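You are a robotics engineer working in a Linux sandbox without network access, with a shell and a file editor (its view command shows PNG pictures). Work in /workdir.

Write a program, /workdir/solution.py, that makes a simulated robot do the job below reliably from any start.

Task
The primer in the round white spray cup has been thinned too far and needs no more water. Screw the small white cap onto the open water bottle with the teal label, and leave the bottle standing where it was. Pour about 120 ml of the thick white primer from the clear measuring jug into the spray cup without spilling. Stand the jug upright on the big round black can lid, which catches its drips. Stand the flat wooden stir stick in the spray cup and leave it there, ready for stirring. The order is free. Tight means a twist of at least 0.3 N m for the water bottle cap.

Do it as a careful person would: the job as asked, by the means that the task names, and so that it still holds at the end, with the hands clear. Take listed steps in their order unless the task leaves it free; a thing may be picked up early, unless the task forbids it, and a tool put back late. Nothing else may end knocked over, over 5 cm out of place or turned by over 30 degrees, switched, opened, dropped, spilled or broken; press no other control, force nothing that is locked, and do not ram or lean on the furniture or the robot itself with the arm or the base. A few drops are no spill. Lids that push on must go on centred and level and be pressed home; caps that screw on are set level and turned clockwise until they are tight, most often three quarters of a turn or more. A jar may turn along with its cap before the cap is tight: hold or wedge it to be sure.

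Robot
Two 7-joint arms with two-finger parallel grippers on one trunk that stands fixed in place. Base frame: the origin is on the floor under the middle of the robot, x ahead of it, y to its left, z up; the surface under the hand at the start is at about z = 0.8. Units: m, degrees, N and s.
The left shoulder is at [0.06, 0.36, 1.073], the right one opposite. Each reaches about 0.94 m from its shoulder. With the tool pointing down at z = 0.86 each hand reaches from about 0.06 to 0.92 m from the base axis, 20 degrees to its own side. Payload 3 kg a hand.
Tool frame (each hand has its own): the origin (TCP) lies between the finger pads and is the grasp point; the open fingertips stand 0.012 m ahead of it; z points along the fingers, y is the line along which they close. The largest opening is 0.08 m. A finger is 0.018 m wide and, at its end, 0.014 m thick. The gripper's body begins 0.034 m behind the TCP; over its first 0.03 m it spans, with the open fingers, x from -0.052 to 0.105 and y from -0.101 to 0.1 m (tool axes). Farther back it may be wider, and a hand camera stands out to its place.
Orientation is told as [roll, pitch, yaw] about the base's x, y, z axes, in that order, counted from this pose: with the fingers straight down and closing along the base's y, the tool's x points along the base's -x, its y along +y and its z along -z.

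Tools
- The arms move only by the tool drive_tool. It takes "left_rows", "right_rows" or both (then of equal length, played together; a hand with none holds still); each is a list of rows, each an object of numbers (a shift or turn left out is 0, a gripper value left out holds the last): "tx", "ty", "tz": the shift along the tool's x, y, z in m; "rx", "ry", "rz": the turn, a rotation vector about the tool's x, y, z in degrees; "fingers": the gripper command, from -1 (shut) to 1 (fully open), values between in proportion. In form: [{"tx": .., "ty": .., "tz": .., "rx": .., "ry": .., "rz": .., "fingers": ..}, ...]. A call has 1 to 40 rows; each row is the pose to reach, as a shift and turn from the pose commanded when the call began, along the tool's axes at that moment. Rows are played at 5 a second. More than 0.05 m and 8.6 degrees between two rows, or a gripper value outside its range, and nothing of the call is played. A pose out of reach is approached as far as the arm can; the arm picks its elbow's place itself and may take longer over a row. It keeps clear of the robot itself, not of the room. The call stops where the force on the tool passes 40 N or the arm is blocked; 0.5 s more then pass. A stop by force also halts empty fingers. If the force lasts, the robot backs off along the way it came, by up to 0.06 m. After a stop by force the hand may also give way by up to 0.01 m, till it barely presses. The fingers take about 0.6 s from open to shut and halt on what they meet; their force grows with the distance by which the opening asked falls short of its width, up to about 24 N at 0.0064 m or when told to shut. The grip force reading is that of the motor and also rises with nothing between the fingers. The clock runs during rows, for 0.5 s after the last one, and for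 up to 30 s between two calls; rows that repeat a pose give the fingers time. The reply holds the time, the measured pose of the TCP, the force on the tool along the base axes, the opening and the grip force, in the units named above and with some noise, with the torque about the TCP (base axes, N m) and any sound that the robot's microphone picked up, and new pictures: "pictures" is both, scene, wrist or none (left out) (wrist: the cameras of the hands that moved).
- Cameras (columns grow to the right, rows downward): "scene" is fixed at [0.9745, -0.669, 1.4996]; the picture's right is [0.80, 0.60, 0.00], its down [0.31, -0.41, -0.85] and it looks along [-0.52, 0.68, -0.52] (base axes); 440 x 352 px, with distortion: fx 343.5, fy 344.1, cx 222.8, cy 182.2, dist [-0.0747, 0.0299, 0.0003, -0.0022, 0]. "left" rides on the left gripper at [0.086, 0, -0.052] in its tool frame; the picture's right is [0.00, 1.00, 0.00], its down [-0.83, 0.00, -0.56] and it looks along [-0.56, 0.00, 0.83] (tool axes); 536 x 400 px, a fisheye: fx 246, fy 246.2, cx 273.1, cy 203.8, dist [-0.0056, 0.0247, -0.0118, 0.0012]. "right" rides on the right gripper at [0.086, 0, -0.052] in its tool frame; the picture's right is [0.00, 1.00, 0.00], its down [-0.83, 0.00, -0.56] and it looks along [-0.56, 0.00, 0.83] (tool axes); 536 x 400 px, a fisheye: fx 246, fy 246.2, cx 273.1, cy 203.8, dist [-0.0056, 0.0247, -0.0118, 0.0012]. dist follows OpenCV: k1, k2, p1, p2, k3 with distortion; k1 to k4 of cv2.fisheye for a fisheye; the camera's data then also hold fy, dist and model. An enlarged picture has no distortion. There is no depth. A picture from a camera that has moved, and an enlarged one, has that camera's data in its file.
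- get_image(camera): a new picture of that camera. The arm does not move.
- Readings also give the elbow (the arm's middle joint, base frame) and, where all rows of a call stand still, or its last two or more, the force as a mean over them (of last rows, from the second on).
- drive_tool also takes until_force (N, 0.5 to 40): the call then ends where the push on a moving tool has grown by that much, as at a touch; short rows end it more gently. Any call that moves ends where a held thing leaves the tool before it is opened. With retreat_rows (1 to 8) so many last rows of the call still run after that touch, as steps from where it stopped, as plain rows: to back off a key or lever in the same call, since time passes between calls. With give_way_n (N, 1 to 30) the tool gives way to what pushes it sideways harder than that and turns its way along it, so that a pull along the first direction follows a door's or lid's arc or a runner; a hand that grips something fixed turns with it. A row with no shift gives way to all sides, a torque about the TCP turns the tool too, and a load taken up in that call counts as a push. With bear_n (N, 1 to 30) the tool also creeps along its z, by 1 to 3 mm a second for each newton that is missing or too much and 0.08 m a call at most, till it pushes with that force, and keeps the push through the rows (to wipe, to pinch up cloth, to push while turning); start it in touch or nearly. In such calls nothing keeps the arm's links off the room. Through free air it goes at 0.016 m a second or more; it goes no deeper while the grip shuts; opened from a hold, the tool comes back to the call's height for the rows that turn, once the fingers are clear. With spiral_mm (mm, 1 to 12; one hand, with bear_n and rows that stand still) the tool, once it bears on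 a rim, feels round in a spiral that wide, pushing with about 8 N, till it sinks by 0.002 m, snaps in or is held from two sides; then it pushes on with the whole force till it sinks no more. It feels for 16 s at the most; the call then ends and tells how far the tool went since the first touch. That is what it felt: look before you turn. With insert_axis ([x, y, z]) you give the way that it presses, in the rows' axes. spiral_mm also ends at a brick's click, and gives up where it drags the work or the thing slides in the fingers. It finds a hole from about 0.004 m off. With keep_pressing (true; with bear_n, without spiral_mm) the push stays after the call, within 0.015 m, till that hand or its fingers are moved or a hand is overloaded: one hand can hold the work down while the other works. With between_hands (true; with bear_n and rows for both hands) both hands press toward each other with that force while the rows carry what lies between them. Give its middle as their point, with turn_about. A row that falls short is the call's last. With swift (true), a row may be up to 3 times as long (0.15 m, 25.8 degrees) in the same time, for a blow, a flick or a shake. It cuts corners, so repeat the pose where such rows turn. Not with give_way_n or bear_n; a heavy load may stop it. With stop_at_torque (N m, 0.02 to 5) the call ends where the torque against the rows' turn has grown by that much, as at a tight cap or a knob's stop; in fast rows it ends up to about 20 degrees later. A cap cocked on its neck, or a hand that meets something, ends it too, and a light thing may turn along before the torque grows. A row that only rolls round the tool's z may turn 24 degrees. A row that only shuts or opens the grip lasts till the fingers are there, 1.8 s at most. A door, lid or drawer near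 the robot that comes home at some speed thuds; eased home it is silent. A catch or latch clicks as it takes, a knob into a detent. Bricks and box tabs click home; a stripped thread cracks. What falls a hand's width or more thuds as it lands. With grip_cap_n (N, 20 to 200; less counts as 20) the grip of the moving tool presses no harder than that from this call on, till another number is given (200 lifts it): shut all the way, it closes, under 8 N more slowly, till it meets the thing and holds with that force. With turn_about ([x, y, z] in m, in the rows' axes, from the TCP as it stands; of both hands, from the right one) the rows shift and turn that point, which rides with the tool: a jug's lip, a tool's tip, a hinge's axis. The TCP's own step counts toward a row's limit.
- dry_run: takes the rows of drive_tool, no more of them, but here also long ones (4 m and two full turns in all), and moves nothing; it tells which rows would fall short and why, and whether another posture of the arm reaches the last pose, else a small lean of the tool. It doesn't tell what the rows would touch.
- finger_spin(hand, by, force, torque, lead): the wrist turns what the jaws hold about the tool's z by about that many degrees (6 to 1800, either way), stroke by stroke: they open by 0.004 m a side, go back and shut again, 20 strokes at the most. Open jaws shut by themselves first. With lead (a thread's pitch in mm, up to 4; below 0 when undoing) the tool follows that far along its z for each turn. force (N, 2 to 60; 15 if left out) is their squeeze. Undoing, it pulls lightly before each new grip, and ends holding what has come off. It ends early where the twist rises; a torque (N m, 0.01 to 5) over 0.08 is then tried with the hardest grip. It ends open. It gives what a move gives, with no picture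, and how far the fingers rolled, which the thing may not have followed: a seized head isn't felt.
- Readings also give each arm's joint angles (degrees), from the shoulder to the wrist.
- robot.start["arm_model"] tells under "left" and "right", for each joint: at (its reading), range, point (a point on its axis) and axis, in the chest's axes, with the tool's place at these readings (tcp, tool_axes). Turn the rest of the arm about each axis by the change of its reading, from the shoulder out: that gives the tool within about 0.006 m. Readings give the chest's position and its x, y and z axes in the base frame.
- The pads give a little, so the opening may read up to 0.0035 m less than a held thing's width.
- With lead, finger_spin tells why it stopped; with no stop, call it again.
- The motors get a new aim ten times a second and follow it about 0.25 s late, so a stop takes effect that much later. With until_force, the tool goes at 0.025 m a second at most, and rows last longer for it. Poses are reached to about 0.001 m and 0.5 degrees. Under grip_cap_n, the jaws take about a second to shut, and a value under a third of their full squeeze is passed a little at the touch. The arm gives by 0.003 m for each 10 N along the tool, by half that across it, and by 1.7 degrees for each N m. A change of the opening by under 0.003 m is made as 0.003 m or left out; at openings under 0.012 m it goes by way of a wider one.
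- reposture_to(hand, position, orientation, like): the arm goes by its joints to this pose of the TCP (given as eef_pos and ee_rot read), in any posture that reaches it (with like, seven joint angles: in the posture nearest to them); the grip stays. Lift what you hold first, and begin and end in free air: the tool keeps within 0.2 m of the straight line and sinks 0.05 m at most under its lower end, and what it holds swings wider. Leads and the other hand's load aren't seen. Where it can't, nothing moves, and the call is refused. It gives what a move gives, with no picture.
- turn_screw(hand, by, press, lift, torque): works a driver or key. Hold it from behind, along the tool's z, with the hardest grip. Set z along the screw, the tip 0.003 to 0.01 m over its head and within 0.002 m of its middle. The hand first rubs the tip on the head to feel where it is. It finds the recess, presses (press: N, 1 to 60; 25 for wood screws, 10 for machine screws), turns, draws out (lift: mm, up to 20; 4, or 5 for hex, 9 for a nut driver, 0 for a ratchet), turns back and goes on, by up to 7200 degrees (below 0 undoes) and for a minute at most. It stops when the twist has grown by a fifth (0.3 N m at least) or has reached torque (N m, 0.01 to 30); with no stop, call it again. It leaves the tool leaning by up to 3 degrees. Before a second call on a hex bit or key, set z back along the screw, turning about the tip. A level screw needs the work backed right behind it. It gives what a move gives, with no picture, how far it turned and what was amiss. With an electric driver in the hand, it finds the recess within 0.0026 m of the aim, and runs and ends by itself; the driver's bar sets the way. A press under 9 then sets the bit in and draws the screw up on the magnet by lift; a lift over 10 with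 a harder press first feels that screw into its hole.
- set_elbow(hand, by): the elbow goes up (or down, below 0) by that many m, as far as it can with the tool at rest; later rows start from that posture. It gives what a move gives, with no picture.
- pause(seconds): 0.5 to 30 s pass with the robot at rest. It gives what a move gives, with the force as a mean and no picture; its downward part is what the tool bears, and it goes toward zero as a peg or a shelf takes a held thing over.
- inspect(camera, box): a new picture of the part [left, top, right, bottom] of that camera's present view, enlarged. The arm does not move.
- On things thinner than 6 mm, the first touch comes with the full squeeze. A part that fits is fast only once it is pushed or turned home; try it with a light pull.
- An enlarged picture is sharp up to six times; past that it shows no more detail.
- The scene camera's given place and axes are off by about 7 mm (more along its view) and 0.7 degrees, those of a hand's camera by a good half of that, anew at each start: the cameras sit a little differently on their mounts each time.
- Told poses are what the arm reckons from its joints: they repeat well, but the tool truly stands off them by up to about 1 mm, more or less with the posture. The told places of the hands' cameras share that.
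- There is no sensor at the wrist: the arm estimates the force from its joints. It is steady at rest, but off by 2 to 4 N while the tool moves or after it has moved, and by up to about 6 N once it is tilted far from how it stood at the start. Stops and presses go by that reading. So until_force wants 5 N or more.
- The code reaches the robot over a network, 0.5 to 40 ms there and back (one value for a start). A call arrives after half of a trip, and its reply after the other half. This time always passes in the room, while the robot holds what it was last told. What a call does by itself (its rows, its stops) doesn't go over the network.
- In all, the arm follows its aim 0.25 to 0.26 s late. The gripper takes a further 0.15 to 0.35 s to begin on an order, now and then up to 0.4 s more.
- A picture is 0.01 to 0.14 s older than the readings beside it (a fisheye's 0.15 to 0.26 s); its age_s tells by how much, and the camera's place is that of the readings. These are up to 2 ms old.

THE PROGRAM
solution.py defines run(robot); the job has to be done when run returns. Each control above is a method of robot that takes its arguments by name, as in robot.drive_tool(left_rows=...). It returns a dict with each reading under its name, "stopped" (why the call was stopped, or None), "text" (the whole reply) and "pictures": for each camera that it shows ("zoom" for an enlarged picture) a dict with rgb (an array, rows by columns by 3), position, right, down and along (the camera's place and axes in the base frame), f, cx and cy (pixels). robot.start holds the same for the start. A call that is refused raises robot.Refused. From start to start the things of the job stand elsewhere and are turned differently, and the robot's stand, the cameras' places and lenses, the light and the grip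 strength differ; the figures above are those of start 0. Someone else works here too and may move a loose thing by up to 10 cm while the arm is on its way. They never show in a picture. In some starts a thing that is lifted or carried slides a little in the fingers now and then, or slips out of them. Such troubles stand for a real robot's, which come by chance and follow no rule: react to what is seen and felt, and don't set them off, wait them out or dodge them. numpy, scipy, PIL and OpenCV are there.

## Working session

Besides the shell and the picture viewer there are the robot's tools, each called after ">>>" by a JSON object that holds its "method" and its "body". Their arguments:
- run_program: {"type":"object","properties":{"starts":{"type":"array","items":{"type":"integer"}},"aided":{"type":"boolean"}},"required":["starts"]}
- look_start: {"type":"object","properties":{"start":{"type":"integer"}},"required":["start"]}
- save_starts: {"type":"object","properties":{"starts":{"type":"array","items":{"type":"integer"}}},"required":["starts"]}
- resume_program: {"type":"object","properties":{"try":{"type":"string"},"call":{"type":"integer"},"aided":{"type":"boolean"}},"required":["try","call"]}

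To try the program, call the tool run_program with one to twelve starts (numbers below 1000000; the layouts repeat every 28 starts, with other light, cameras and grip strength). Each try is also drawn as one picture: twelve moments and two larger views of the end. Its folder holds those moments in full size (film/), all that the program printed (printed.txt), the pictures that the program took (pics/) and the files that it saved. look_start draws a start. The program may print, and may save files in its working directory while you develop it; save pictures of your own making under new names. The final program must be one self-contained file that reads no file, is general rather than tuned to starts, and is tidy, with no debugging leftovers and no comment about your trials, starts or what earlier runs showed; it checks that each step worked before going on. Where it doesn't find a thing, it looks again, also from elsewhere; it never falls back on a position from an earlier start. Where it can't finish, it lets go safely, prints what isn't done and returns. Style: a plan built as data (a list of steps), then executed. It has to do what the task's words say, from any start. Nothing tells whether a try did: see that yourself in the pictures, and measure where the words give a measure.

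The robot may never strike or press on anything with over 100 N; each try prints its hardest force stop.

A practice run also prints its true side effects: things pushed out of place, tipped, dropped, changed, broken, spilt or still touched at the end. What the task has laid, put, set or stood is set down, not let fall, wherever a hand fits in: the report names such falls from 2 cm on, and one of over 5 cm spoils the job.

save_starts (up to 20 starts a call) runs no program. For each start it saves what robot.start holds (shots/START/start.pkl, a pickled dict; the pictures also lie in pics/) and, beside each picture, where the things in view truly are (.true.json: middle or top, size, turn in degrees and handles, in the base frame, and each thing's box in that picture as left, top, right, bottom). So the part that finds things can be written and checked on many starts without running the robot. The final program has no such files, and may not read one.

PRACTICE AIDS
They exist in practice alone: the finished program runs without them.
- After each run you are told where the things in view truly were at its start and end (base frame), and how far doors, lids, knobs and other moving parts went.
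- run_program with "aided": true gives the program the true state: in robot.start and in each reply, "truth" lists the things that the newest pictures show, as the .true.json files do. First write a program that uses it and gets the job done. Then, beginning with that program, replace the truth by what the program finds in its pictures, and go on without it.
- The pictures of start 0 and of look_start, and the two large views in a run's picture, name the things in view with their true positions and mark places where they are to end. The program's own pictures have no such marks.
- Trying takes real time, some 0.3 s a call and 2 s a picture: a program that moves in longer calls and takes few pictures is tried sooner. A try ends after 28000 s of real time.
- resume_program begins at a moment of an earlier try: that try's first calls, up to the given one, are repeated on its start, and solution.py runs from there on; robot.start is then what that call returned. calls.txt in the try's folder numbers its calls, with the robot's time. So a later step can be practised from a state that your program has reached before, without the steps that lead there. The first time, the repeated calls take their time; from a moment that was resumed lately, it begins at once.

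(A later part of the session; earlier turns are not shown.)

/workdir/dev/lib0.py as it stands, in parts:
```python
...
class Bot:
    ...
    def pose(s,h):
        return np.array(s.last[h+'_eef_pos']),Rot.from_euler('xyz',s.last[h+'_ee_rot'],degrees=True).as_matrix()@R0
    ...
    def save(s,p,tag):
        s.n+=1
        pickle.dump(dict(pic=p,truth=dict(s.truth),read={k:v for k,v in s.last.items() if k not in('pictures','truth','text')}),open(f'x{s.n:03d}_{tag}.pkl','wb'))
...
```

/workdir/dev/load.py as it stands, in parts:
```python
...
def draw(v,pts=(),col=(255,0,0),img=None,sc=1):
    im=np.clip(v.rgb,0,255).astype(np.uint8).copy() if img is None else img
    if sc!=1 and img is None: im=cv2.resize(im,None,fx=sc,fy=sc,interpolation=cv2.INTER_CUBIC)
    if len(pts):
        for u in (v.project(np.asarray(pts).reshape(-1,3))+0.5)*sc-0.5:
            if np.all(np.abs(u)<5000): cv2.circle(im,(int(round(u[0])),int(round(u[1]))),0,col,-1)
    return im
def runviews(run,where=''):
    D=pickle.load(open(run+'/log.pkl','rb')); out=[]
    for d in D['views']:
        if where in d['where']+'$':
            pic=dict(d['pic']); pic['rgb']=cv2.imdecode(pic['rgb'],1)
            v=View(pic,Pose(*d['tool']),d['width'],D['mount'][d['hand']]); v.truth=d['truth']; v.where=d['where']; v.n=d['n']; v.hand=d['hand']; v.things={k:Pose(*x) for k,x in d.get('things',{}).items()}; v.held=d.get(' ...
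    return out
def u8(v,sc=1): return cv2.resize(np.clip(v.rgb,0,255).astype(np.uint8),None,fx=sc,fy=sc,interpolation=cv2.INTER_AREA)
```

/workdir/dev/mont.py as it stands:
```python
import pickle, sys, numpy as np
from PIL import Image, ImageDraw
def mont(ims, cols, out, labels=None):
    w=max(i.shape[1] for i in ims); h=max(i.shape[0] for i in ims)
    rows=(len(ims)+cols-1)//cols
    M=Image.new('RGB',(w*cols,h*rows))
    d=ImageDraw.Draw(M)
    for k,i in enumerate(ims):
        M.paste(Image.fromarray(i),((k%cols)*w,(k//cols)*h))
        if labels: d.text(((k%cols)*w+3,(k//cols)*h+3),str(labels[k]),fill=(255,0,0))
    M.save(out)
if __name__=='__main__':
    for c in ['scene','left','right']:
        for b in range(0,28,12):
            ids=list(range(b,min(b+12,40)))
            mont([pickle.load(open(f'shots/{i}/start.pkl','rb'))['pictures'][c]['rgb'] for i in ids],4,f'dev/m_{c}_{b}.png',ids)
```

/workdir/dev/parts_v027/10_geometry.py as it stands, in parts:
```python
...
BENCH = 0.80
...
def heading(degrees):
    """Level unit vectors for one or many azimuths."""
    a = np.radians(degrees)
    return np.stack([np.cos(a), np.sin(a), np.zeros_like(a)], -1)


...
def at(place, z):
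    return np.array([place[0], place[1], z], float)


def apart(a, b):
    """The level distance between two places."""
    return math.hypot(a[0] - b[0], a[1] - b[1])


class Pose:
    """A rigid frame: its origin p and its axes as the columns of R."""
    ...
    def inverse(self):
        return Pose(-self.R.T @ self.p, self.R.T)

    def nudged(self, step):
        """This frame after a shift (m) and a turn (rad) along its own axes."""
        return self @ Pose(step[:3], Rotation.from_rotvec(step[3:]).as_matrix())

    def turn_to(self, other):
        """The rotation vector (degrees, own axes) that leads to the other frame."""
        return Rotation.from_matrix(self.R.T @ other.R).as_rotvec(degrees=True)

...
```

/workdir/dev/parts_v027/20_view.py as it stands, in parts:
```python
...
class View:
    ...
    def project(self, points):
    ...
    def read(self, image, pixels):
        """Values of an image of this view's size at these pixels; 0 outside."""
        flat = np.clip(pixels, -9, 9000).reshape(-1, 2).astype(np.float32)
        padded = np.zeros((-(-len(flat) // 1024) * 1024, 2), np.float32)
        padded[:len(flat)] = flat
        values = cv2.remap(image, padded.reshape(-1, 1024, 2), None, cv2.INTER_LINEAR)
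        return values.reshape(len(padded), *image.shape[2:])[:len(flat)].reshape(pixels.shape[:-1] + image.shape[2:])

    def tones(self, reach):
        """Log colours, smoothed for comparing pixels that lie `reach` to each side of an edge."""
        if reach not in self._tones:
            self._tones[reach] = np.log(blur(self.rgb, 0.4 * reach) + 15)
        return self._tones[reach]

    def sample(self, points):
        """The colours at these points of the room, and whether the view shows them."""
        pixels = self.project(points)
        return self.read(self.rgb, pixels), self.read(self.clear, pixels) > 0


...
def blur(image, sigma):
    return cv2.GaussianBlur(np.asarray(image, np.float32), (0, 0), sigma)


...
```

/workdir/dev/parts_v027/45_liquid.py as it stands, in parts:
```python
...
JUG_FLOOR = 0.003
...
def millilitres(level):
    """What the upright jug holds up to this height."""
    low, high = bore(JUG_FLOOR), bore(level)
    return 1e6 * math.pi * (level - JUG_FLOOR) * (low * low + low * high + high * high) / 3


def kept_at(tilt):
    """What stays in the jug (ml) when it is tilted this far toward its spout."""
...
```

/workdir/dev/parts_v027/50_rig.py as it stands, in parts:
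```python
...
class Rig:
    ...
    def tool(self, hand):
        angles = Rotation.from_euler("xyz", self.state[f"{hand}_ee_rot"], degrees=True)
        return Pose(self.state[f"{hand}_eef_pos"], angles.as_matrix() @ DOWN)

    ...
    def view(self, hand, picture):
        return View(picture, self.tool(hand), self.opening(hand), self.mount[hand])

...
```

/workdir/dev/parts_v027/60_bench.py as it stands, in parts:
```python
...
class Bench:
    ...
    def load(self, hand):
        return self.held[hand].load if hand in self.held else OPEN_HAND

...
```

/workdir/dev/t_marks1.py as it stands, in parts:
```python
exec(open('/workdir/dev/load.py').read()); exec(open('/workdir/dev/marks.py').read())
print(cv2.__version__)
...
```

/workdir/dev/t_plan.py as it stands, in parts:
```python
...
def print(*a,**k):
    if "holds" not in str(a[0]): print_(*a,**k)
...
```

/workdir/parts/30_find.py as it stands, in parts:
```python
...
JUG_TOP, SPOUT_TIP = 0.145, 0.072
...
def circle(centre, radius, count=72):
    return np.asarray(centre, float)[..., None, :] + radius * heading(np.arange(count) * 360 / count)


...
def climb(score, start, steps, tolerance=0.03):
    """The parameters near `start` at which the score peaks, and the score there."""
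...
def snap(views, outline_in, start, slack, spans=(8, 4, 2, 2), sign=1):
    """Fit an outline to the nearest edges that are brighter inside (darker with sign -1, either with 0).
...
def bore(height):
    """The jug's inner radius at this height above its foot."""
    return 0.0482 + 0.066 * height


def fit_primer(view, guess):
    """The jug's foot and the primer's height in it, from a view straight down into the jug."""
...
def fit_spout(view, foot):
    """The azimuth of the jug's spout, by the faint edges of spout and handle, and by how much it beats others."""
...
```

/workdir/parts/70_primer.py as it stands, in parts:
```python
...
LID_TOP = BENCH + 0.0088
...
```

>>> {"method": "run_program", "body": {"starts": [154,161,138,118,122,120,127,141,116,102], "aided": true}}

```text
start 154: the program ran to its end; ended at 180 s after 96 calls; force stops 0; side effects: none; picture: runs/028_start154/film.png
truly, at the start (base frame, m): water bottle middle [0.484, -0.353, 0.899], turned 176.0 degrees; measuring jug middle [0.483, 0.04, 0.872], turned 81.0 degrees; spray cup middle [0.871, -0.028, 0.86], turned -115.0 degrees; primer can lid middle [0.48, 0.28, 0.804], turned -90.0 degrees; stir stick middle [0.361, -0.105, 0.802], turned 99.0 degrees; water bottle cap middle [0.47, -0.25, 0.805], turned -90.0 degrees
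truly, at the end (base frame, m): water bottle middle [0.484, -0.353, 0.899], turned 176.0 degrees; measuring jug middle [0.493, 0.274, 0.881], turned -31.0 degrees; spray cup middle [0.871, -0.028, 0.86], turned -115.0 degrees; primer can lid middle [0.48, 0.28, 0.804], turned -90.0 degrees; stir stick middle [0.361, -0.105, 0.802], turned 99.0 degrees
truly, parts that move: gun battery latch turns from 0 (shut) to 45 (open) degrees: -0 at the start, -0 to -0 on the way, -0 at the end; primer can bail turns from 127 (shut) to 0 (open) degrees: 127 at the start, 127 to 127 on the way, 127 at the end
the jug holds 297 ml
   more: l1.17 297 l1.10 297 r1.17 307 r1.10 308
the jug holds 174 ml
   more: l1.17 174 l1.10 179
done: pour about 120 ml of primer into the spray cup
calls 96 clock 180.3 real 713

start 161: the program ran to its end; ended at 184 s after 97 calls; force stops 0; side effects: none; picture: runs/028_start161/film.png
truly, at the start (base frame, m): water bottle middle [0.619, -0.373, 0.899], turned 57.0 degrees; measuring jug middle [0.574, 0.032, 0.872], turned -92.0 degrees; spray cup middle [0.859, 0.008, 0.86], turned -149.0 degrees; primer can lid middle [0.58, 0.28, 0.804], turned -90.0 degrees; stir stick middle [0.447, -0.19, 0.802], turned 86.0 degrees
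truly, at the end (base frame, m): water bottle middle [0.619, -0.373, 0.899], turned 57.0 degrees; measuring jug middle [0.577, 0.266, 0.881], turned -90.0 degrees; spray cup middle [0.859, 0.008, 0.86], turned -148.0 degrees; primer can lid middle [0.58, 0.28, 0.804], turned -90.0 degrees; stir stick middle [0.447, -0.19, 0.802], turned 86.0 degrees
the jug holds 387 ml
   more: l1.17 384 l1.10 383 r1.17 398 r1.10 394
the jug holds 262 ml
   more: l1.17 261 l1.10 267
done: pour about 120 ml of primer into the spray cup
calls 97 clock 183.9 real 763

start 138: the program ran to its end; ended at 186 s after 96 calls; force stops 0; side effects: none; picture: runs/028_start138/film.png
truly, at the start (base frame, m): water bottle middle [0.426, -0.043, 0.899], turned 24.0 degrees; measuring jug middle [0.46, 0.115, 0.872], turned -90.0 degrees; spray cup middle [0.84, -0.143, 0.86], turned 94.0 degrees; primer can lid middle [0.43, 0.33, 0.804], turned -90.0 degrees; stir stick middle [0.31, -0.184, 0.802], turned -67.0 degrees; paint can key middle [0.834, 0.271, 0.803], turned -51.0 degrees
truly, at the end (base frame, m): water bottle middle [0.426, -0.043, 0.899], turned 24.0 degrees; measuring jug middle [0.417, 0.341, 0.881], turned 145.0 degrees; spray cup middle [0.84, -0.143, 0.86], turned 94.0 degrees; primer can lid middle [0.43, 0.33, 0.804], turned -90.0 degrees; stir stick middle [0.31, -0.184, 0.802], turned -67.0 degrees
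truly, parts that move: primer can bail turns from 127 (shut) to 0 (open) degrees: 127 at the start, 127 to 127 on the way, 127 at the end
the jug holds 325 ml
   more: l1.17 326 l1.10 328 r1.17 337 r1.10 341
the jug holds 196 ml
   more: l1.17 195 l1.10 198
done: pour about 120 ml of primer into the spray cup
calls 96 clock 186.3 real 758

start 118: the program ran to its end; ended at 180 s after 98 calls; force stops 0; side effects: none; picture: runs/028_start118/film.png
truly, at the start (base frame, m): water bottle middle [0.513, -0.069, 0.899], turned 124.0 degrees; measuring jug middle [0.51, 0.115, 0.872], turned -90.0 degrees; spray cup middle [0.738, -0.056, 0.86], turned 80.0 degrees; primer can lid middle [0.48, 0.33, 0.804], turned -90.0 degrees; stir stick middle [0.356, 0.082, 0.802], turned -110.0 degrees; water bottle cap middle [0.47, -0.2, 0.805], turned -90.0 degrees
truly, at the end (base frame, m): water bottle middle [0.513, -0.069, 0.899], turned 124.0 degrees; measuring jug middle [0.489, 0.347, 0.881], turned 42.0 degrees; spray cup middle [0.738, -0.056, 0.86], turned 80.0 degrees; primer can lid middle [0.48, 0.33, 0.804], turned -90.0 degrees; stir stick middle [0.356, 0.082, 0.802], turned -110.0 degrees
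truly, parts that move: primer can bail turns from 127 (shut) to 0 (open) degrees: 127 at the start, 127 to 127 on the way, 127 at the end
the jug holds 369 ml
   more: l1.17 367 l1.10 369 r1.17 371
the jug holds 251 ml
   more: l1.17 251 l1.10 258
done: pour about 120 ml of primer into the spray cup
calls 98 clock 180.2 real 768

start 122: the program ran to its end; ended at 172 s after 96 calls; force stops 0; side effects: none; picture: runs/028_start122/film.png
truly, at the start (base frame, m): water bottle middle [0.442, -0.102, 0.899], turned 21.0 degrees; measuring jug middle [0.413, 0.066, 0.872], turned -91.0 degrees; spray cup middle [0.657, 0.197, 0.86], turned 23.0 degrees; primer can lid middle [0.43, 0.33, 0.804], turned -90.0 degrees; stir stick middle [0.32, 0.0, 0.802], turned -90.0 degrees; water bottle cap middle [0.42, -0.2, 0.805], turned -90.0 degrees
truly, at the end (base frame, m): water bottle middle [0.442, -0.102, 0.899], turned 21.0 degrees; measuring jug middle [0.425, 0.316, 0.881], turned -87.0 degrees; spray cup middle [0.657, 0.197, 0.86], turned 23.0 degrees; primer can lid middle [0.429, 0.33, 0.804], turned -90.0 degrees; stir stick middle [0.32, 0.0, 0.802], turned -90.0 degrees
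truly, parts that move: primer can bail turns from 127 (shut) to 0 (open) degrees: 127 at the start, 127 to 127 on the way, 127 at the end
the jug holds 379 ml
   more: l1.17 377 l1.10 377 r1.17 376 r1.10 376
the jug holds 261 ml
   more: l1.17 260 l1.10 269
done: pour about 120 ml of primer into the spray cup
calls 96 clock 171.6 real 797

start 120: the program ran to its end; ended at 170 s after 98 calls; force stops 0; side effects: none; picture: runs/028_start120/film.png
truly, at the start (base frame, m): water bottle middle [0.403, 0.022, 0.899], turned -32.0 degrees; measuring jug middle [0.338, 0.196, 0.872], turned -11.0 degrees; spray cup middle [0.623, -0.135, 0.86], turned -152.0 degrees; primer can lid middle [0.43, 0.38, 0.804], turned -90.0 degrees; stir stick middle [0.278, -0.052, 0.802], turned 84.0 degrees; water bottle cap middle [0.42, -0.15, 0.805], turned -90.0 degrees
truly, at the end (base frame, m): water bottle middle [0.403, 0.022, 0.899], turned -32.0 degrees; measuring jug middle [0.443, 0.376, 0.881], turned -53.0 degrees; spray cup middle [0.623, -0.135, 0.86], turned -152.0 degrees; primer can lid middle [0.43, 0.38, 0.804], turned -90.0 degrees; stir stick middle [0.278, -0.052, 0.802], turned 84.0 degrees
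truly, parts that move: primer can bail turns from 127 (shut) to 0 (open) degrees: 127 at the start, 127 to 127 on the way, 127 at the end
the jug holds 406 ml
   more: l1.17 405 l1.10 407 r1.17 409 r1.10 409
the jug holds 276 ml
   more: l1.17 276 l1.10 281
done: pour about 120 ml of primer into the spray cup
calls 98 clock 169.6 real 807

start 127: the program ran to its end; ended at 176 s after 96 calls; force stops 0; side effects: none; picture: runs/028_start127/film.png
truly, at the start (base frame, m): water bottle middle [0.367, -0.234, 0.899], turned 145.0 degrees; measuring jug middle [0.47, -0.003, 0.872], turned -106.0 degrees; spray cup middle [0.752, -0.111, 0.86], turned 142.0 degrees; primer can lid middle [0.48, 0.33, 0.804], turned -90.0 degrees; stir stick middle [0.37, 0.0, 0.802], turned -90.0 degrees; water bottle cap middle [0.47, -0.2, 0.805], turned -90.0 degrees
truly, at the end (base frame, m): water bottle middle [0.367, -0.234, 0.899], turned 145.0 degrees; measuring jug middle [0.481, 0.347, 0.881], turned 68.0 degrees; spray cup middle [0.752, -0.111, 0.86], turned 142.0 degrees; primer can lid middle [0.48, 0.33, 0.804], turned -90.0 degrees; stir stick middle [0.37, 0.0, 0.802], turned -90.0 degrees
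truly, parts that move: primer can bail turns from 127 (shut) to 0 (open) degrees: 127 at the start, 127 to 127 on the way, 127 at the end
the jug holds 404 ml
   more: l1.17 402 l1.10 404 r1.17 402 r1.10 403
the jug holds 282 ml
   more: l1.17 284 l1.10 294
done: pour about 120 ml of primer into the spray cup
calls 96 clock 175.9 real 803

start 141: the program ran to its end; ended at 177 s after 94 calls; force stops 0; side effects: none; picture: runs/028_start141/film.png
truly, at the start (base frame, m): water bottle middle [0.454, -0.36, 0.899], turned -35.0 degrees; measuring jug middle [0.494, -0.013, 0.872], turned -89.0 degrees; spray cup middle [0.673, -0.162, 0.86], turned 170.0 degrees; primer can lid middle [0.48, 0.28, 0.804], turned -90.0 degrees; stir stick middle [0.344, -0.098, 0.802], turned 108.0 degrees; water bottle cap middle [0.47, -0.25, 0.805], turned -90.0 degrees
truly, at the end (base frame, m): water bottle middle [0.454, -0.36, 0.899], turned -35.0 degrees; measuring jug middle [0.487, 0.296, 0.881], turned 56.0 degrees; spray cup middle [0.673, -0.162, 0.86], turned 170.0 degrees; primer can lid middle [0.48, 0.28, 0.804], turned -90.0 degrees; stir stick middle [0.344, -0.098, 0.802], turned 108.0 degrees; gun battery latch middle [0.646, 0.77, 1.032], turned to -0.0 degrees (shut 0.0, open 45.0)
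truly, parts that move: gun battery latch turns from 0 (shut) to 45 (open) degrees: -0 at the start, -0 to -0 on the way, -0 at the end; primer can bail turns from 127 (shut) to 0 (open) degrees: 127 at the start, 127 to 127 on the way, 127 at the end
the jug holds 345 ml
   more: l1.17 343 l1.10 346 r1.17 346 r1.10 347
the jug holds 208 ml
   more: l1.17 208 l1.10 214
done: pour about 120 ml of primer into the spray cup
calls 94 clock 176.6 real 746

start 116: the program ran to its end; ended at 188 s after 102 calls; force stops 0; side effects: none; picture: runs/028_start116/film.png
truly, at the start (base frame, m): water bottle middle [0.348, -0.12, 0.899], turned 93.0 degrees; measuring jug middle [0.41, 0.065, 0.872], turned -90.0 degrees; spray cup middle [0.694, -0.124, 0.86], turned -146.0 degrees; primer can lid middle [0.38, 0.28, 0.804], turned -90.0 degrees; stir stick middle [0.282, -0.196, 0.802], turned 87.0 degrees; water bottle cap middle [0.37, -0.25, 0.805], turned -90.0 degrees
truly, at the end (base frame, m): water bottle middle [0.348, -0.12, 0.899], turned 93.0 degrees; measuring jug middle [0.386, 0.269, 0.881], turned -77.0 degrees; spray cup middle [0.694, -0.124, 0.86], turned -146.0 degrees; primer can lid middle [0.38, 0.28, 0.804], turned -90.0 degrees; stir stick middle [0.282, -0.196, 0.802], turned 87.0 degrees
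truly, parts that move: primer can bail turns from 127 (shut) to 0 (open) degrees: 127 at the start, 127 to 127 on the way, 127 at the end
the jug holds 376 ml
   more: l1.17 375 l1.10 374 r1.17 382 r1.10 385
the jug holds 231 ml
   more: l1.17 234 l1.10 237 r1.17 244
done: pour about 120 ml of primer into the spray cup
calls 102 clock 188.0 real 788

start 102: the program ran to its end; ended at 417 s after 237 calls; force stops 0; side effects: none; picture: runs/028_start102/film.png
truly, at the start (base frame, m): water bottle middle [0.397, -0.136, 0.899], turned 12.0 degrees; measuring jug middle [0.41, 0.015, 0.872], turned -90.0 degrees; spray cup middle [0.634, -0.271, 0.86], turned 139.0 degrees; primer can lid middle [0.38, 0.23, 0.804], turned -90.0 degrees; stir stick middle [0.232, -0.102, 0.802], turned 88.0 degrees; water bottle cap middle [0.37, -0.3, 0.805], turned -90.0 degrees; paint can key middle [0.784, 0.171, 0.803], turned -51.0 degrees
truly, at the end (base frame, m): water bottle middle [0.397, -0.136, 0.899], turned 12.0 degrees; measuring jug middle [0.392, 0.223, 0.881], turned -27.0 degrees; spray cup middle [0.634, -0.271, 0.86], turned 139.0 degrees; primer can lid middle [0.38, 0.23, 0.804], turned -90.0 degrees; stir stick middle [0.232, -0.102, 0.802], turned 88.0 degrees
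truly, parts that move: gun battery latch turns from 0 (shut) to 45 (open) degrees: -0 at the start, -0 to -0 on the way, -0 at the end; primer can bail turns from 127 (shut) to 0 (open) degrees: 127 at the start, 127 to 127 on the way, 127 at the end
the jug holds 328 ml
   more: l1.17 329 l1.10 330 r1.17 328 r1.10 332
pour about 120 ml of primer into the spray cup: the jug slid in the fingers and was set down again
the jug holds 329 ml
   more: l1.17 326 l1.10 329 r1.17 319 r1.10 320
the jug holds 225 ml
   more: l1.17 225 l1.10 227 r1.17 223
the jug holds 203 ml
   more: l1.17 202 l1.10 206 r1.17 202
done: pour about 120 ml of primer into the spray cup
calls 237 clock 417.2 real 1143
```

```bash
cd /workdir; cat > dev/t_marks2.py <<'EOF'
exec(open('/workdir/dev/load.py').read())
ims=[]
for r in ('154','120','116'):
    V=[v for v in runviews('runs/028_start'+r) if v.model!='fisheye' and v.where in('take_jug/take','take_jug','tip_jug','stand_jug','stand_jug/lower')]
    print([(v.n,v.where[:8]) for v in V])
    for k in (0,2,5,-5): ims.append(u8(V[k],0.66))
Image.fromarray(np.vstack([np.hstack(ims[i:i+4]) for i in (0,4,8)])).save('/tmp/a.png')
EOF
python dev/t_marks2.py
```

```text
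[(32, 'take_jug'), (34, 'take_jug'), (36, 'take_jug'), (39, 'take_jug'), (42, 'tip_jug'), (44, 'tip_jug'), (48, 'tip_jug'), (52, 'tip_jug'), (55, 'tip_jug'), (59, 'tip_jug'), (61, 'tip_jug'), (64, 'tip_jug'), (67, 'stand_ju'), (71, 'stand_ju'), (73, 'stand_ju')]
[(33, 'take_jug'), (35, 'take_jug'), (37, 'take_jug'), (40, 'take_jug'), (43, 'tip_jug'), (47, 'tip_jug'), (51, 'tip_jug'), (54, 'tip_jug'), (57, 'tip_jug'), (60, 'tip_jug'), (62, 'tip_jug'), (64, 'tip_jug'), (67, 'tip_jug'), (70, 'stand_ju'), (74, 'stand_ju'), (76, 'stand_ju')]
[(32, 'take_jug'), (34, 'take_jug'), (36, 'take_jug'), (39, 'take_jug'), (42, 'tip_jug'), (46, 'tip_jug'), (50, 'tip_jug'), (53, 'tip_jug'), (57, 'tip_jug'), (59, 'tip_jug'), (62, 'tip_jug'), (65, 'stand_ju'), (69, 'stand_ju'), (71, 'stand_ju')]
```

View /tmp/a.png

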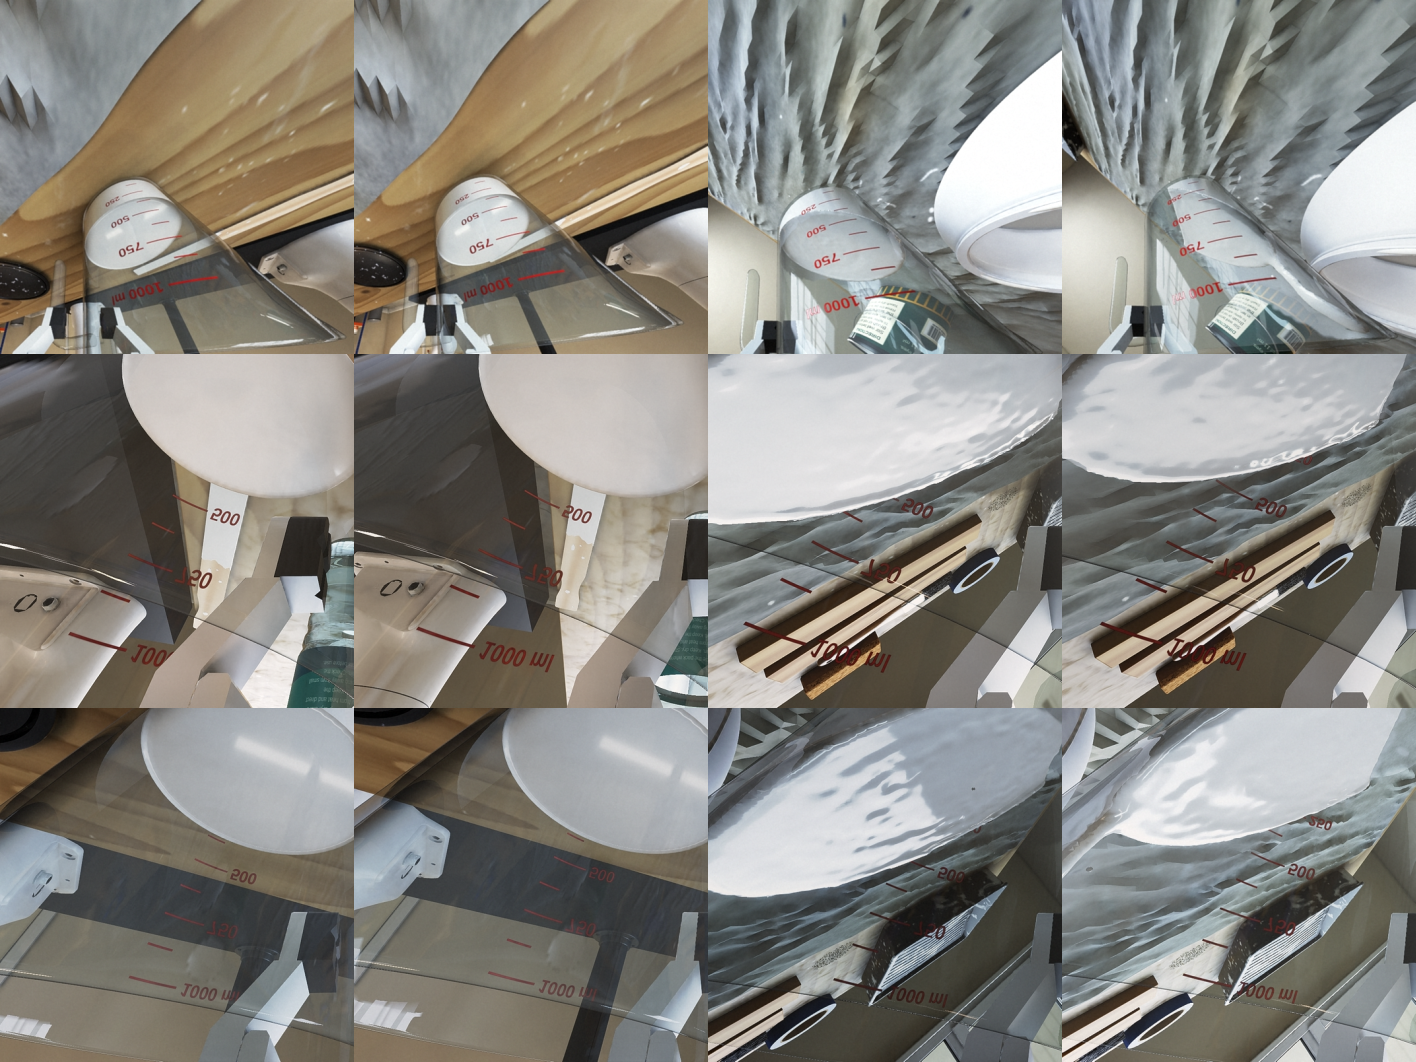

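```bash
cd /workdir; cat > dev/marks.py <<'EOF'
def scale_ink(a0=67.5,a1=85.2,a2=77.2,t0=87,size=1.2,small=0.9,k=1.024,thick=4):
    ink = np.zeros((725, 300), np.uint8)          # rows of 0.2 mm; columns of 0.2 degrees from 60
    heights=np.linspace(JUG_FLOOR, JUG_TOP, 100)
    for volume in range(125, 1001, 125):
        row = round((JUG_TOP - np.interp(k*volume, millilitres(heights), heights)) / 0.0002)
        cv2.line(ink, (round((a0-60)*5)+1, row), (round(((a2 if volume % 250 else a1)-60)*5)-1, row), 1, 3)
        if volume % 250 == 0:
            s=small if volume==1000 else size
            cv2.putText(ink, f"{volume}" + " ml" * (volume == 1000), (round((t0-60)*5), row + round(10*s)), cv2.FONT_HERSHEY_SIMPLEX, s, 1, 2)
    return ink
def ink_points(ink,every=3):
    r,c=np.nonzero(ink); r,c=r[::every],c[::every]; H=JUG_TOP-0.0002*r
    return (bore(H)+0.002)[:,None]*heading(60+c/5)+H[:,None]*Z
def redness(view):
    t=view.tones(2); return np.clip(t[...,0]-2*t[...,1]+t[...,2],0,0.6)*view.clear
def unwrapped(v,jug,img=None):
    a=60+np.arange(300)/5; H=JUG_TOP-0.0002*np.arange(725)
    P=(bore(H)+0.002)[:,None,None]*heading(a)[None]+H[:,None,None]*Z
    return v.read(v.rgb if img is None else img,v.project(jug@P))
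MID=np.array([0,0.055,0.085])
def fit_marks(v,guess,M,pivot=None):
    red=redness(v); px=v.focal[0]/np.linalg.norm(guess@MID-v.pose.p)/1000
    def placed(p): return guess@Pose(MID).nudged(p)@Pose(-MID)
    def scorer(mm):
        img=blur(red,mm*px)-blur(red,(2*mm+1)*px)
        return lambda p: v.read(img,v.project(placed(p)@M)).mean()*100
    steps=np.array([0.001]*3+[0.015]*3)
    s=scorer(1.5); starts=[np.array([dx,0,dz,0,np.radians(a),0]) for dx in np.arange(-12,13,3)/1000 for dz in np.arange(-15,7,2)/1000 for a in (-8,-4,0,4,8)]
    p=max(starts,key=s)
    for mm in (1.5,0.7,0.3,0.3): p,sc=climb(scorer(mm),p,steps*mm,0.03)
    return placed(p),sc
def stages(run):
    V=[v for v in runviews(run) if v.model!='fisheye' and v.where in('take_jug/take','take_jug','tip_jug','stand_jug','stand_jug/lower')]
    out=[]
    for v in V:
        if not v.held: jug=v.things['jug']; g=jug
        else: g=v.tool@Pose(*v.held[v.hand][1:]).inverse()@jug
        out.append((v,g))
    return out
EOF
cat > dev/t_marks3.py <<'EOF'
exec(open('/workdir/dev/load.py').read()); exec(open('/workdir/dev/marks.py').read())
ink=scale_ink(); M=ink_points(ink); print(len(M)); acc={0:[],1:[]}
for run in sorted(glob.glob('runs/028_*')):
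    S=stages(run); o=[]; t0=time.time()
    for k,(v,g) in enumerate(S[:12]):
        f,sc=fit_marks(v,g,M); near=int((g.inverse()@v.pose.p)[1]>0)
        d=g.inverse()@f
        if k==0: o.append('%s t%s r%s'%('near' if near else 'far ',(1000*(d@MID-MID)).round(1),Pose().turn_to(d).round(1)))
        o.append('%.1f(%.0f)'%(Pose().turn_to(d)[1],sc))
        acc[near].append(unwrapped(v,f,redness(v)))
    print(run[-3:],*o,'%.0fs'%(time.time()-t0))
ims=[]
for k in acc:
    m=np.mean(acc[k],0); im=np.repeat((np.clip(m/m.max()*1.5,0,1)*255).astype(np.uint8)[...,None],3,2); ims.append(im.copy()); im[ink>0]=im[ink>0]*0.5+(127,0,0); ims.append(im)
Image.fromarray(np.hstack(ims)).save('/tmp/a.png')
EOF
python dev/t_marks3.py
```

```text
1764
102 near t[  0.4   1.8 -14.4] r[-0.4  6.4 12.8] 6.4(2) 9.9(2) 5.4(1) 16.4(2) 15.3(2) 15.8(2) 4.1(1) 33.5(2) 41.0(1) 32.1(1) 26.0(1) 35.7(1) 2s
116 far  t[-1.9 -0.3 -0.3] r[ 0.9 -0.2  1. ] -0.2(8) -0.2(9) 0.5(10) 1.4(9) -0.2(8) -0.3(8) -0.3(9) -0.3(9) -0.3(10) -0.5(10) -0.4(10) 0.0(10) 2s
118 far  t[-1.9  1.8 -0.1] r[-0.1  0.7  2.2] 0.7(7) -0.4(11) -0.1(12) 0.1(12) -0.9(8) -1.0(8) -0.9(10) -0.8(9) -0.9(10) -0.9(10) -1.0(10) -0.9(9) 2s
120 far  t[-1.1  1.6 -0.3] r[1.3 0.  1.4] 0.0(8) -0.2(11) 0.1(11) 0.3(12) -0.6(10) -0.5(11) -0.6(10) -0.5(10) -0.7(10) -0.5(10) -0.7(11) -1.2(12) 2s
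122 near t[-0.9 -1.  -1. ] r[0.7 0.  1.8] 0.0(3) 0.1(3) 0.5(3) 0.5(4) 0.2(10) -0.7(11) -0.7(10) -0.7(11) -0.7(11) -0.7(11) -0.6(11) -0.6(11) 2s
127 far  t[-2.9  2.7  0.4] r[ 0.9 -0.1  1.1] -0.1(7) -0.4(8) 3.4(8) 3.7(7) 0.1(5) -0.1(5) -0.2(5) -1.1(5) -1.1(5) -1.1(5) -1.0(5) -0.7(5) 2s
138 far  t[-2.   1.5  1. ] r[ 0.8 -0.   0.5] -0.0(7) -0.1(7) 1.1(9) 1.3(8) 1.5(7) 0.5(9) 0.1(8) -0.1(9) -0.2(10) -0.2(11) -0.1(11) 0.1(5) 2s
141 far  t[-2.3  1.1 -0. ] r[ 0.8 -0.1  1.8] -0.1(8) -0.3(9) 0.2(10) 0.7(10) -0.3(8) -0.3(9) -0.3(10) -0.3(10) -0.3(11) -0.2(11) -0.2(10) 0.5(8) 2s
154 near t[ 1.2 -1.1  0.6] r[0.1 0.1 2.2] 0.1(10) 0.1(11) 2.2(11) 4.0(10) -0.3(11) -0.3(12) -0.4(10) -0.4(10) -0.4(10) -0.4(11) -0.4(11) -0.5(11) 2s
161 near t[ 0.2 -1.1 -0.5] r[-0.2 -0.2  1.7] -0.2(4) -0.4(4) 5.9(4) 5.8(4) -0.7(4) -0.8(4) -0.9(4) -0.9(4) -1.0(4) -0.9(4) -1.0(3) -0.4(5) 2s
```

View /tmp/a.png

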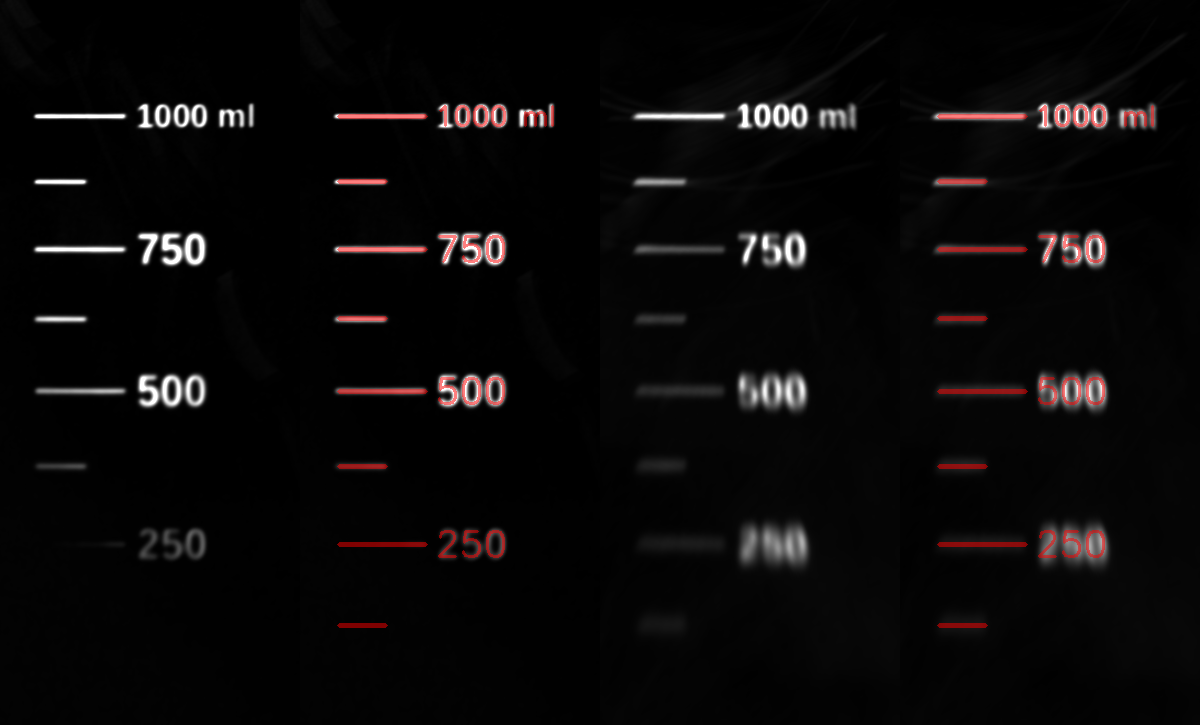

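```bash
cd /workdir; cat > dev/t_rim0.py <<'EOF'
exec(open('/workdir/dev/load.py').read())
ims=[]
for r in ('154','161','122','120','102','116'):
    V=[v for v in runviews('runs/028_start'+r) if v.where.endswith(('examine_jug','more_views')) ]
    for v in (V[0],V[-1]):
        foot,lid=v.things['jug'].p,v.things['lid'].p; foot=at(foot,LID_TOP if apart(foot,lid)<0.084 else BENCH)
        f,l,s=fit_primer(v,Pose(foot)); y,_=fit_spout(v,f)
        R=np.arange(0.054,0.066,0.0001); a=y+np.arange(0,360,0.5)
        P=f+JUG_TOP*Z+R[:,None,None]*heading(a)[None]
        im=v.sample(P)[0]; im=128+(im-blur(im,12))*4; ims.append(np.clip(im,0,255).astype(np.uint8))
Image.fromarray(np.vstack([np.hstack(ims[i:i+2]) for i in range(0,12,2)])).save('/tmp/a.png')
EOF
python dev/t_rim0.py
```

```text
(no output)
```

View /tmp/a.png

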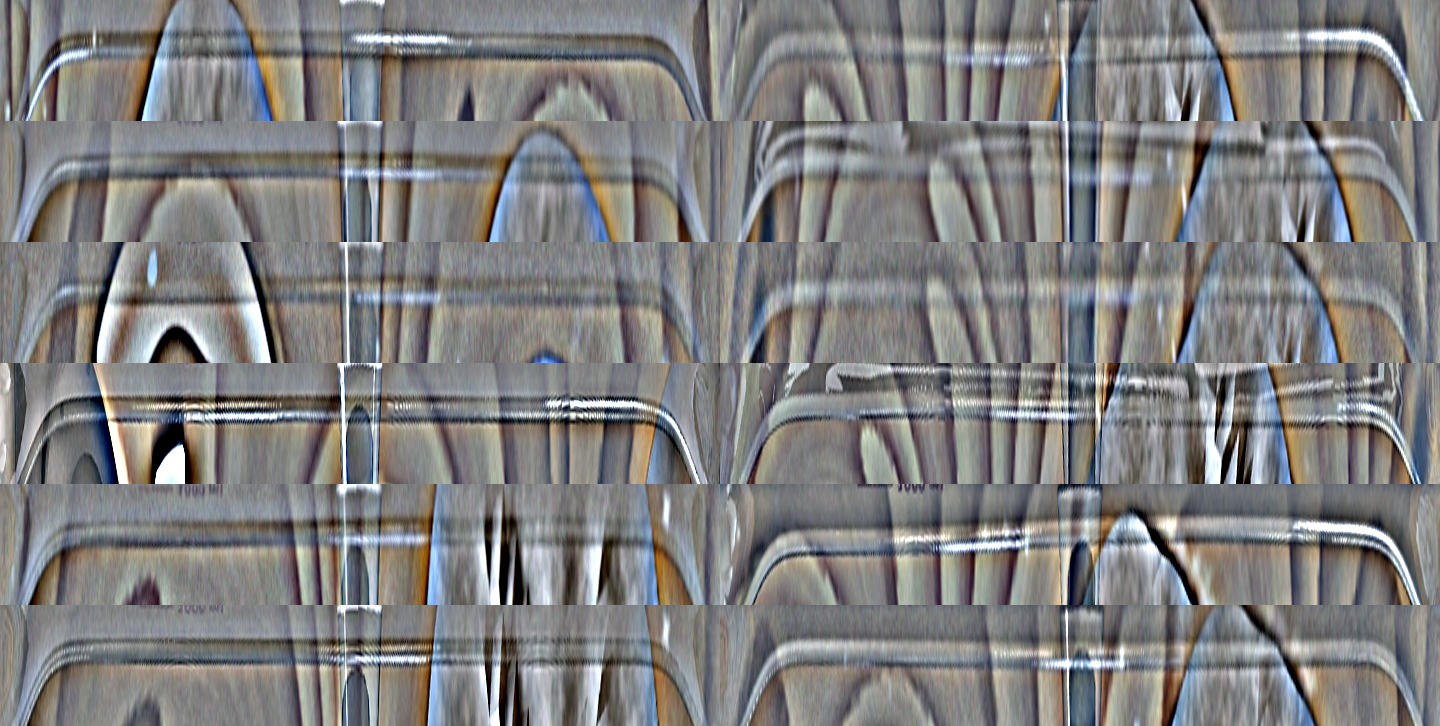

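```bash
cd /workdir; cat > dev/t_marks4.py <<'EOF'
exec(open('/workdir/dev/load.py').read()); exec(open('/workdir/dev/marks.py').read())
M=ink_points(scale_ink())
def rim_height(v,f,yaw):
    a=yaw+np.r_[40:165:1.0,195:320:1.0]; R=np.arange(0.055,0.063,0.00005)
    P=f+JUG_TOP*Z+R[:,None,None]*heading(a)[None]; t=v.read(np.log(blur(v.rgb,0.7)+15),v.project(P))
    g=np.linalg.norm(np.gradient(t,axis=0),axis=-1); g=g/(g.mean(0)+1e-4); g=np.tanh(g/3).astype(np.float32); g=ndimage.gaussian_filter1d(g,2,axis=0)
    def s(p):
        r=0.0587+p[0]+heading(a)[:,:2]@p[1:]; f=lambda d:ndimage.map_coordinates(g,[(r+d-0.055)/0.00005,np.arange(len(a))],order=1).mean()
        return f(0.001)+f(-0.001)+f(0)*0.5-f(0.0017)-f(-0.0017)
    p=max((np.array(x) for x in itertools.product(np.arange(-6,7,2)/1e4,np.arange(-10,11,2)/1e4,np.arange(-10,11,2)/1e4)),key=s)
    p,sc=climb(lambda p:10*s(p),p,[2e-4]*3,0.02); return p[0]/0.0587*(v.pose.p[2]-f[2]-JUG_TOP)
def oblique(v,jug,l0,arc=None):
    def surf(_,p):
        c=jug@(p[2]*Z); return circle(c+(p[0],p[1],0),bore(p[2]),180)
    T=[snap([v],surf,(0,0,l0+d),(0.0004,0.0004,0.005),(8,4,3,2)) for d in (-0.003,0,0.003)]
    f,s=max(T,key=lambda t:t[1]); return millilitres(f[2]),s
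for run in sorted(glob.glob('runs/028_*'))[1:]:
    S=stages(run); D=pickle.load(open(run+'/log.pkl','rb'))['log']; o=[]
    tops=[v for v in runviews(run) if v.where.endswith(('examine_jug','more_views'))]; lv={0:[],1:[]}
    for v in tops:
        foot,lid=v.things['jug'].p,v.things['lid'].p; on=int(apart(foot,lid)<0.084); foot=at(foot,LID_TOP if on else BENCH)
        f,l,s=fit_primer(v,Pose(foot)); e=rim_height(v,f,fit_spout(v,f)[0]); l2=fit_primer(v,Pose(foot+e*Z))[1]
        lv[on].append((l,millilitres(l),millilitres(l2),v.hand[0]))
    n=[i for i,c in enumerate(D) if c['name']=='pause' and c['args']['seconds']>10][0]+2
    v,g=[s for s in S if s[0].n==n][0]; f,sc=fit_marks(v,g,M); tilt=np.degrees(np.arccos(f.R[2,2]))
    print(run[-3:],v.hand[0],'near' if (g.inverse()@v.pose.p)[1]>0 else 'far ','tilt %.2f kept %.0f'%(tilt,kept_at(tilt)))
    for on,ss in ((0,S[:4]),(1,S[-2:])):
        print('     top',*['%s%.0f/%.0f'%(x[3],x[1],x[2]) for x in lv[on]],' oblique',*['%.0f(%.2f)'%oblique(v,fit_marks(v,g,M)[0],lv[on][0][0]) for v,g in ss])
EOF
python dev/t_marks4.py
```

```text
116 l far  tilt 65.61 kept 272
     top l376/359 l375/364 l374/369 r382/367 r385/380  oblique 383(0.93) 380(0.94) 376(0.70) 371(0.53)
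     top l231/249 l234/249 l237/247 r244/253  oblique 236(0.94) 239(0.84)
118 l far  tilt 65.03 kept 284
     top l369/353 l367/352 l369/358 r371/364  oblique 360(0.79) 367(0.95) 360(0.74) 367(0.73)
     top l251/260 l251/261 l258/264  oblique 240(0.91) 238(0.82)
120 l far  tilt 63.15 kept 323
     top l406/414 l405/414 l407/406 r409/417 r409/399  oblique 412(0.69) 398(0.73) 402(0.68) 397(0.75)
     top l276/282 l276/284 l281/273  oblique 279(0.91) 279(0.99)
122 l near tilt 64.86 kept 287
     top l379/382 l377/382 l377/371 r376/362 r376/366  oblique 392(0.85) 394(0.87) 388(0.75) 384(0.68)
     top l261/281 l260/274 l269/280  oblique 264(0.77) 265(0.89)
127 l far  tilt 63.05 kept 325
     top l404/409 l402/408 l404/395 r402/387 r403/392  oblique 405(0.86) 403(0.83) 373(0.36) 380(0.29)
     top l282/291 l284/291 l294/299  oblique 283(0.99) 282(1.00)
138 r far  tilt 68.79 kept 212
     top l325/314 l326/313 l328/319 r337/328 r341/321  oblique 330(0.87) 329(0.82) 320(0.62) 323(0.62)
     top l196/207 l195/207 l198/206  oblique 190(0.99) 196(1.00)
141 l far  tilt 67.27 kept 240
     top l345/347 l343/347 l346/335 r346/336 r347/344  oblique 348(0.93) 349(0.93) 343(0.82) 343(0.76)
     top l208/217 l208/218 l214/221  oblique 206(0.99) 208(0.99)
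154 r near tilt 70.07 kept 189
     top l297/283 l297/283 l297/284 r307/306 r308/304  oblique 309(0.79) 308(0.77) 311(0.56) 329(0.43)
     top l174/200 l174/202 l179/188  oblique 176(0.66) 182(0.67)
161 l near tilt 64.42 kept 296
     top l387/400 l384/365 l383/372 r398/408 r394/384  oblique 387(0.84) 389(0.87) 352(0.37) 356(0.37)
     top l262/273 l261/279 l267/280  oblique 260(0.84) 266(0.84)
```

```bash
cd /workdir; python - <<'EOF'
exec(open('/workdir/dev/load.py').read()); exec(open('/workdir/dev/marks.py').read())
M=ink_points(scale_ink()); ims=[]
S=stages('runs/028_start102'); print([(v.n,v.where[:3],int(v.focal[0])) for v,g in S])
for k in (0,2,6,10):
    v,g=S[k]; ims.append(cv2.resize(draw(v,g@M[::9],(0,255,0)),(360,360),interpolation=cv2.INTER_AREA))
Image.fromarray(np.hstack(ims)).save('/tmp/a.png')
EOF
```

```text
[(32, 'tak', 327), (34, 'tak', 330), (36, 'tak', 328), (87, 'tak', 411), (89, 'tak', 415), (91, 'tak', 408), (94, 'tak', 408), (97, 'tip', 397), (101, 'tip', 382), (105, 'tip', 355), (108, 'tip', 355), (111, 'tip', 355), (114, 'tip', 355), (116, 'tip', 379), (119, 'tip', 397), (122, 'sta', 376), (124, 'sta', 374), (128, 'sta', 419), (130, 'sta', 421), (164, 'tak', 374), (166, 'tak', 377), (168, 'tak', 369), (171, 'tak', 369), (174, 'tip', 391), (178, 'tip', 348), (182, 'tip', 328), (185, 'tip', 324), (189, 'tip', 324), (191, 'tip', 346), (194, 'tip', 391), (197, 'sta', 376), (199, 'sta', 376), (203, 'sta', 373), (205, 'sta', 373)]
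```

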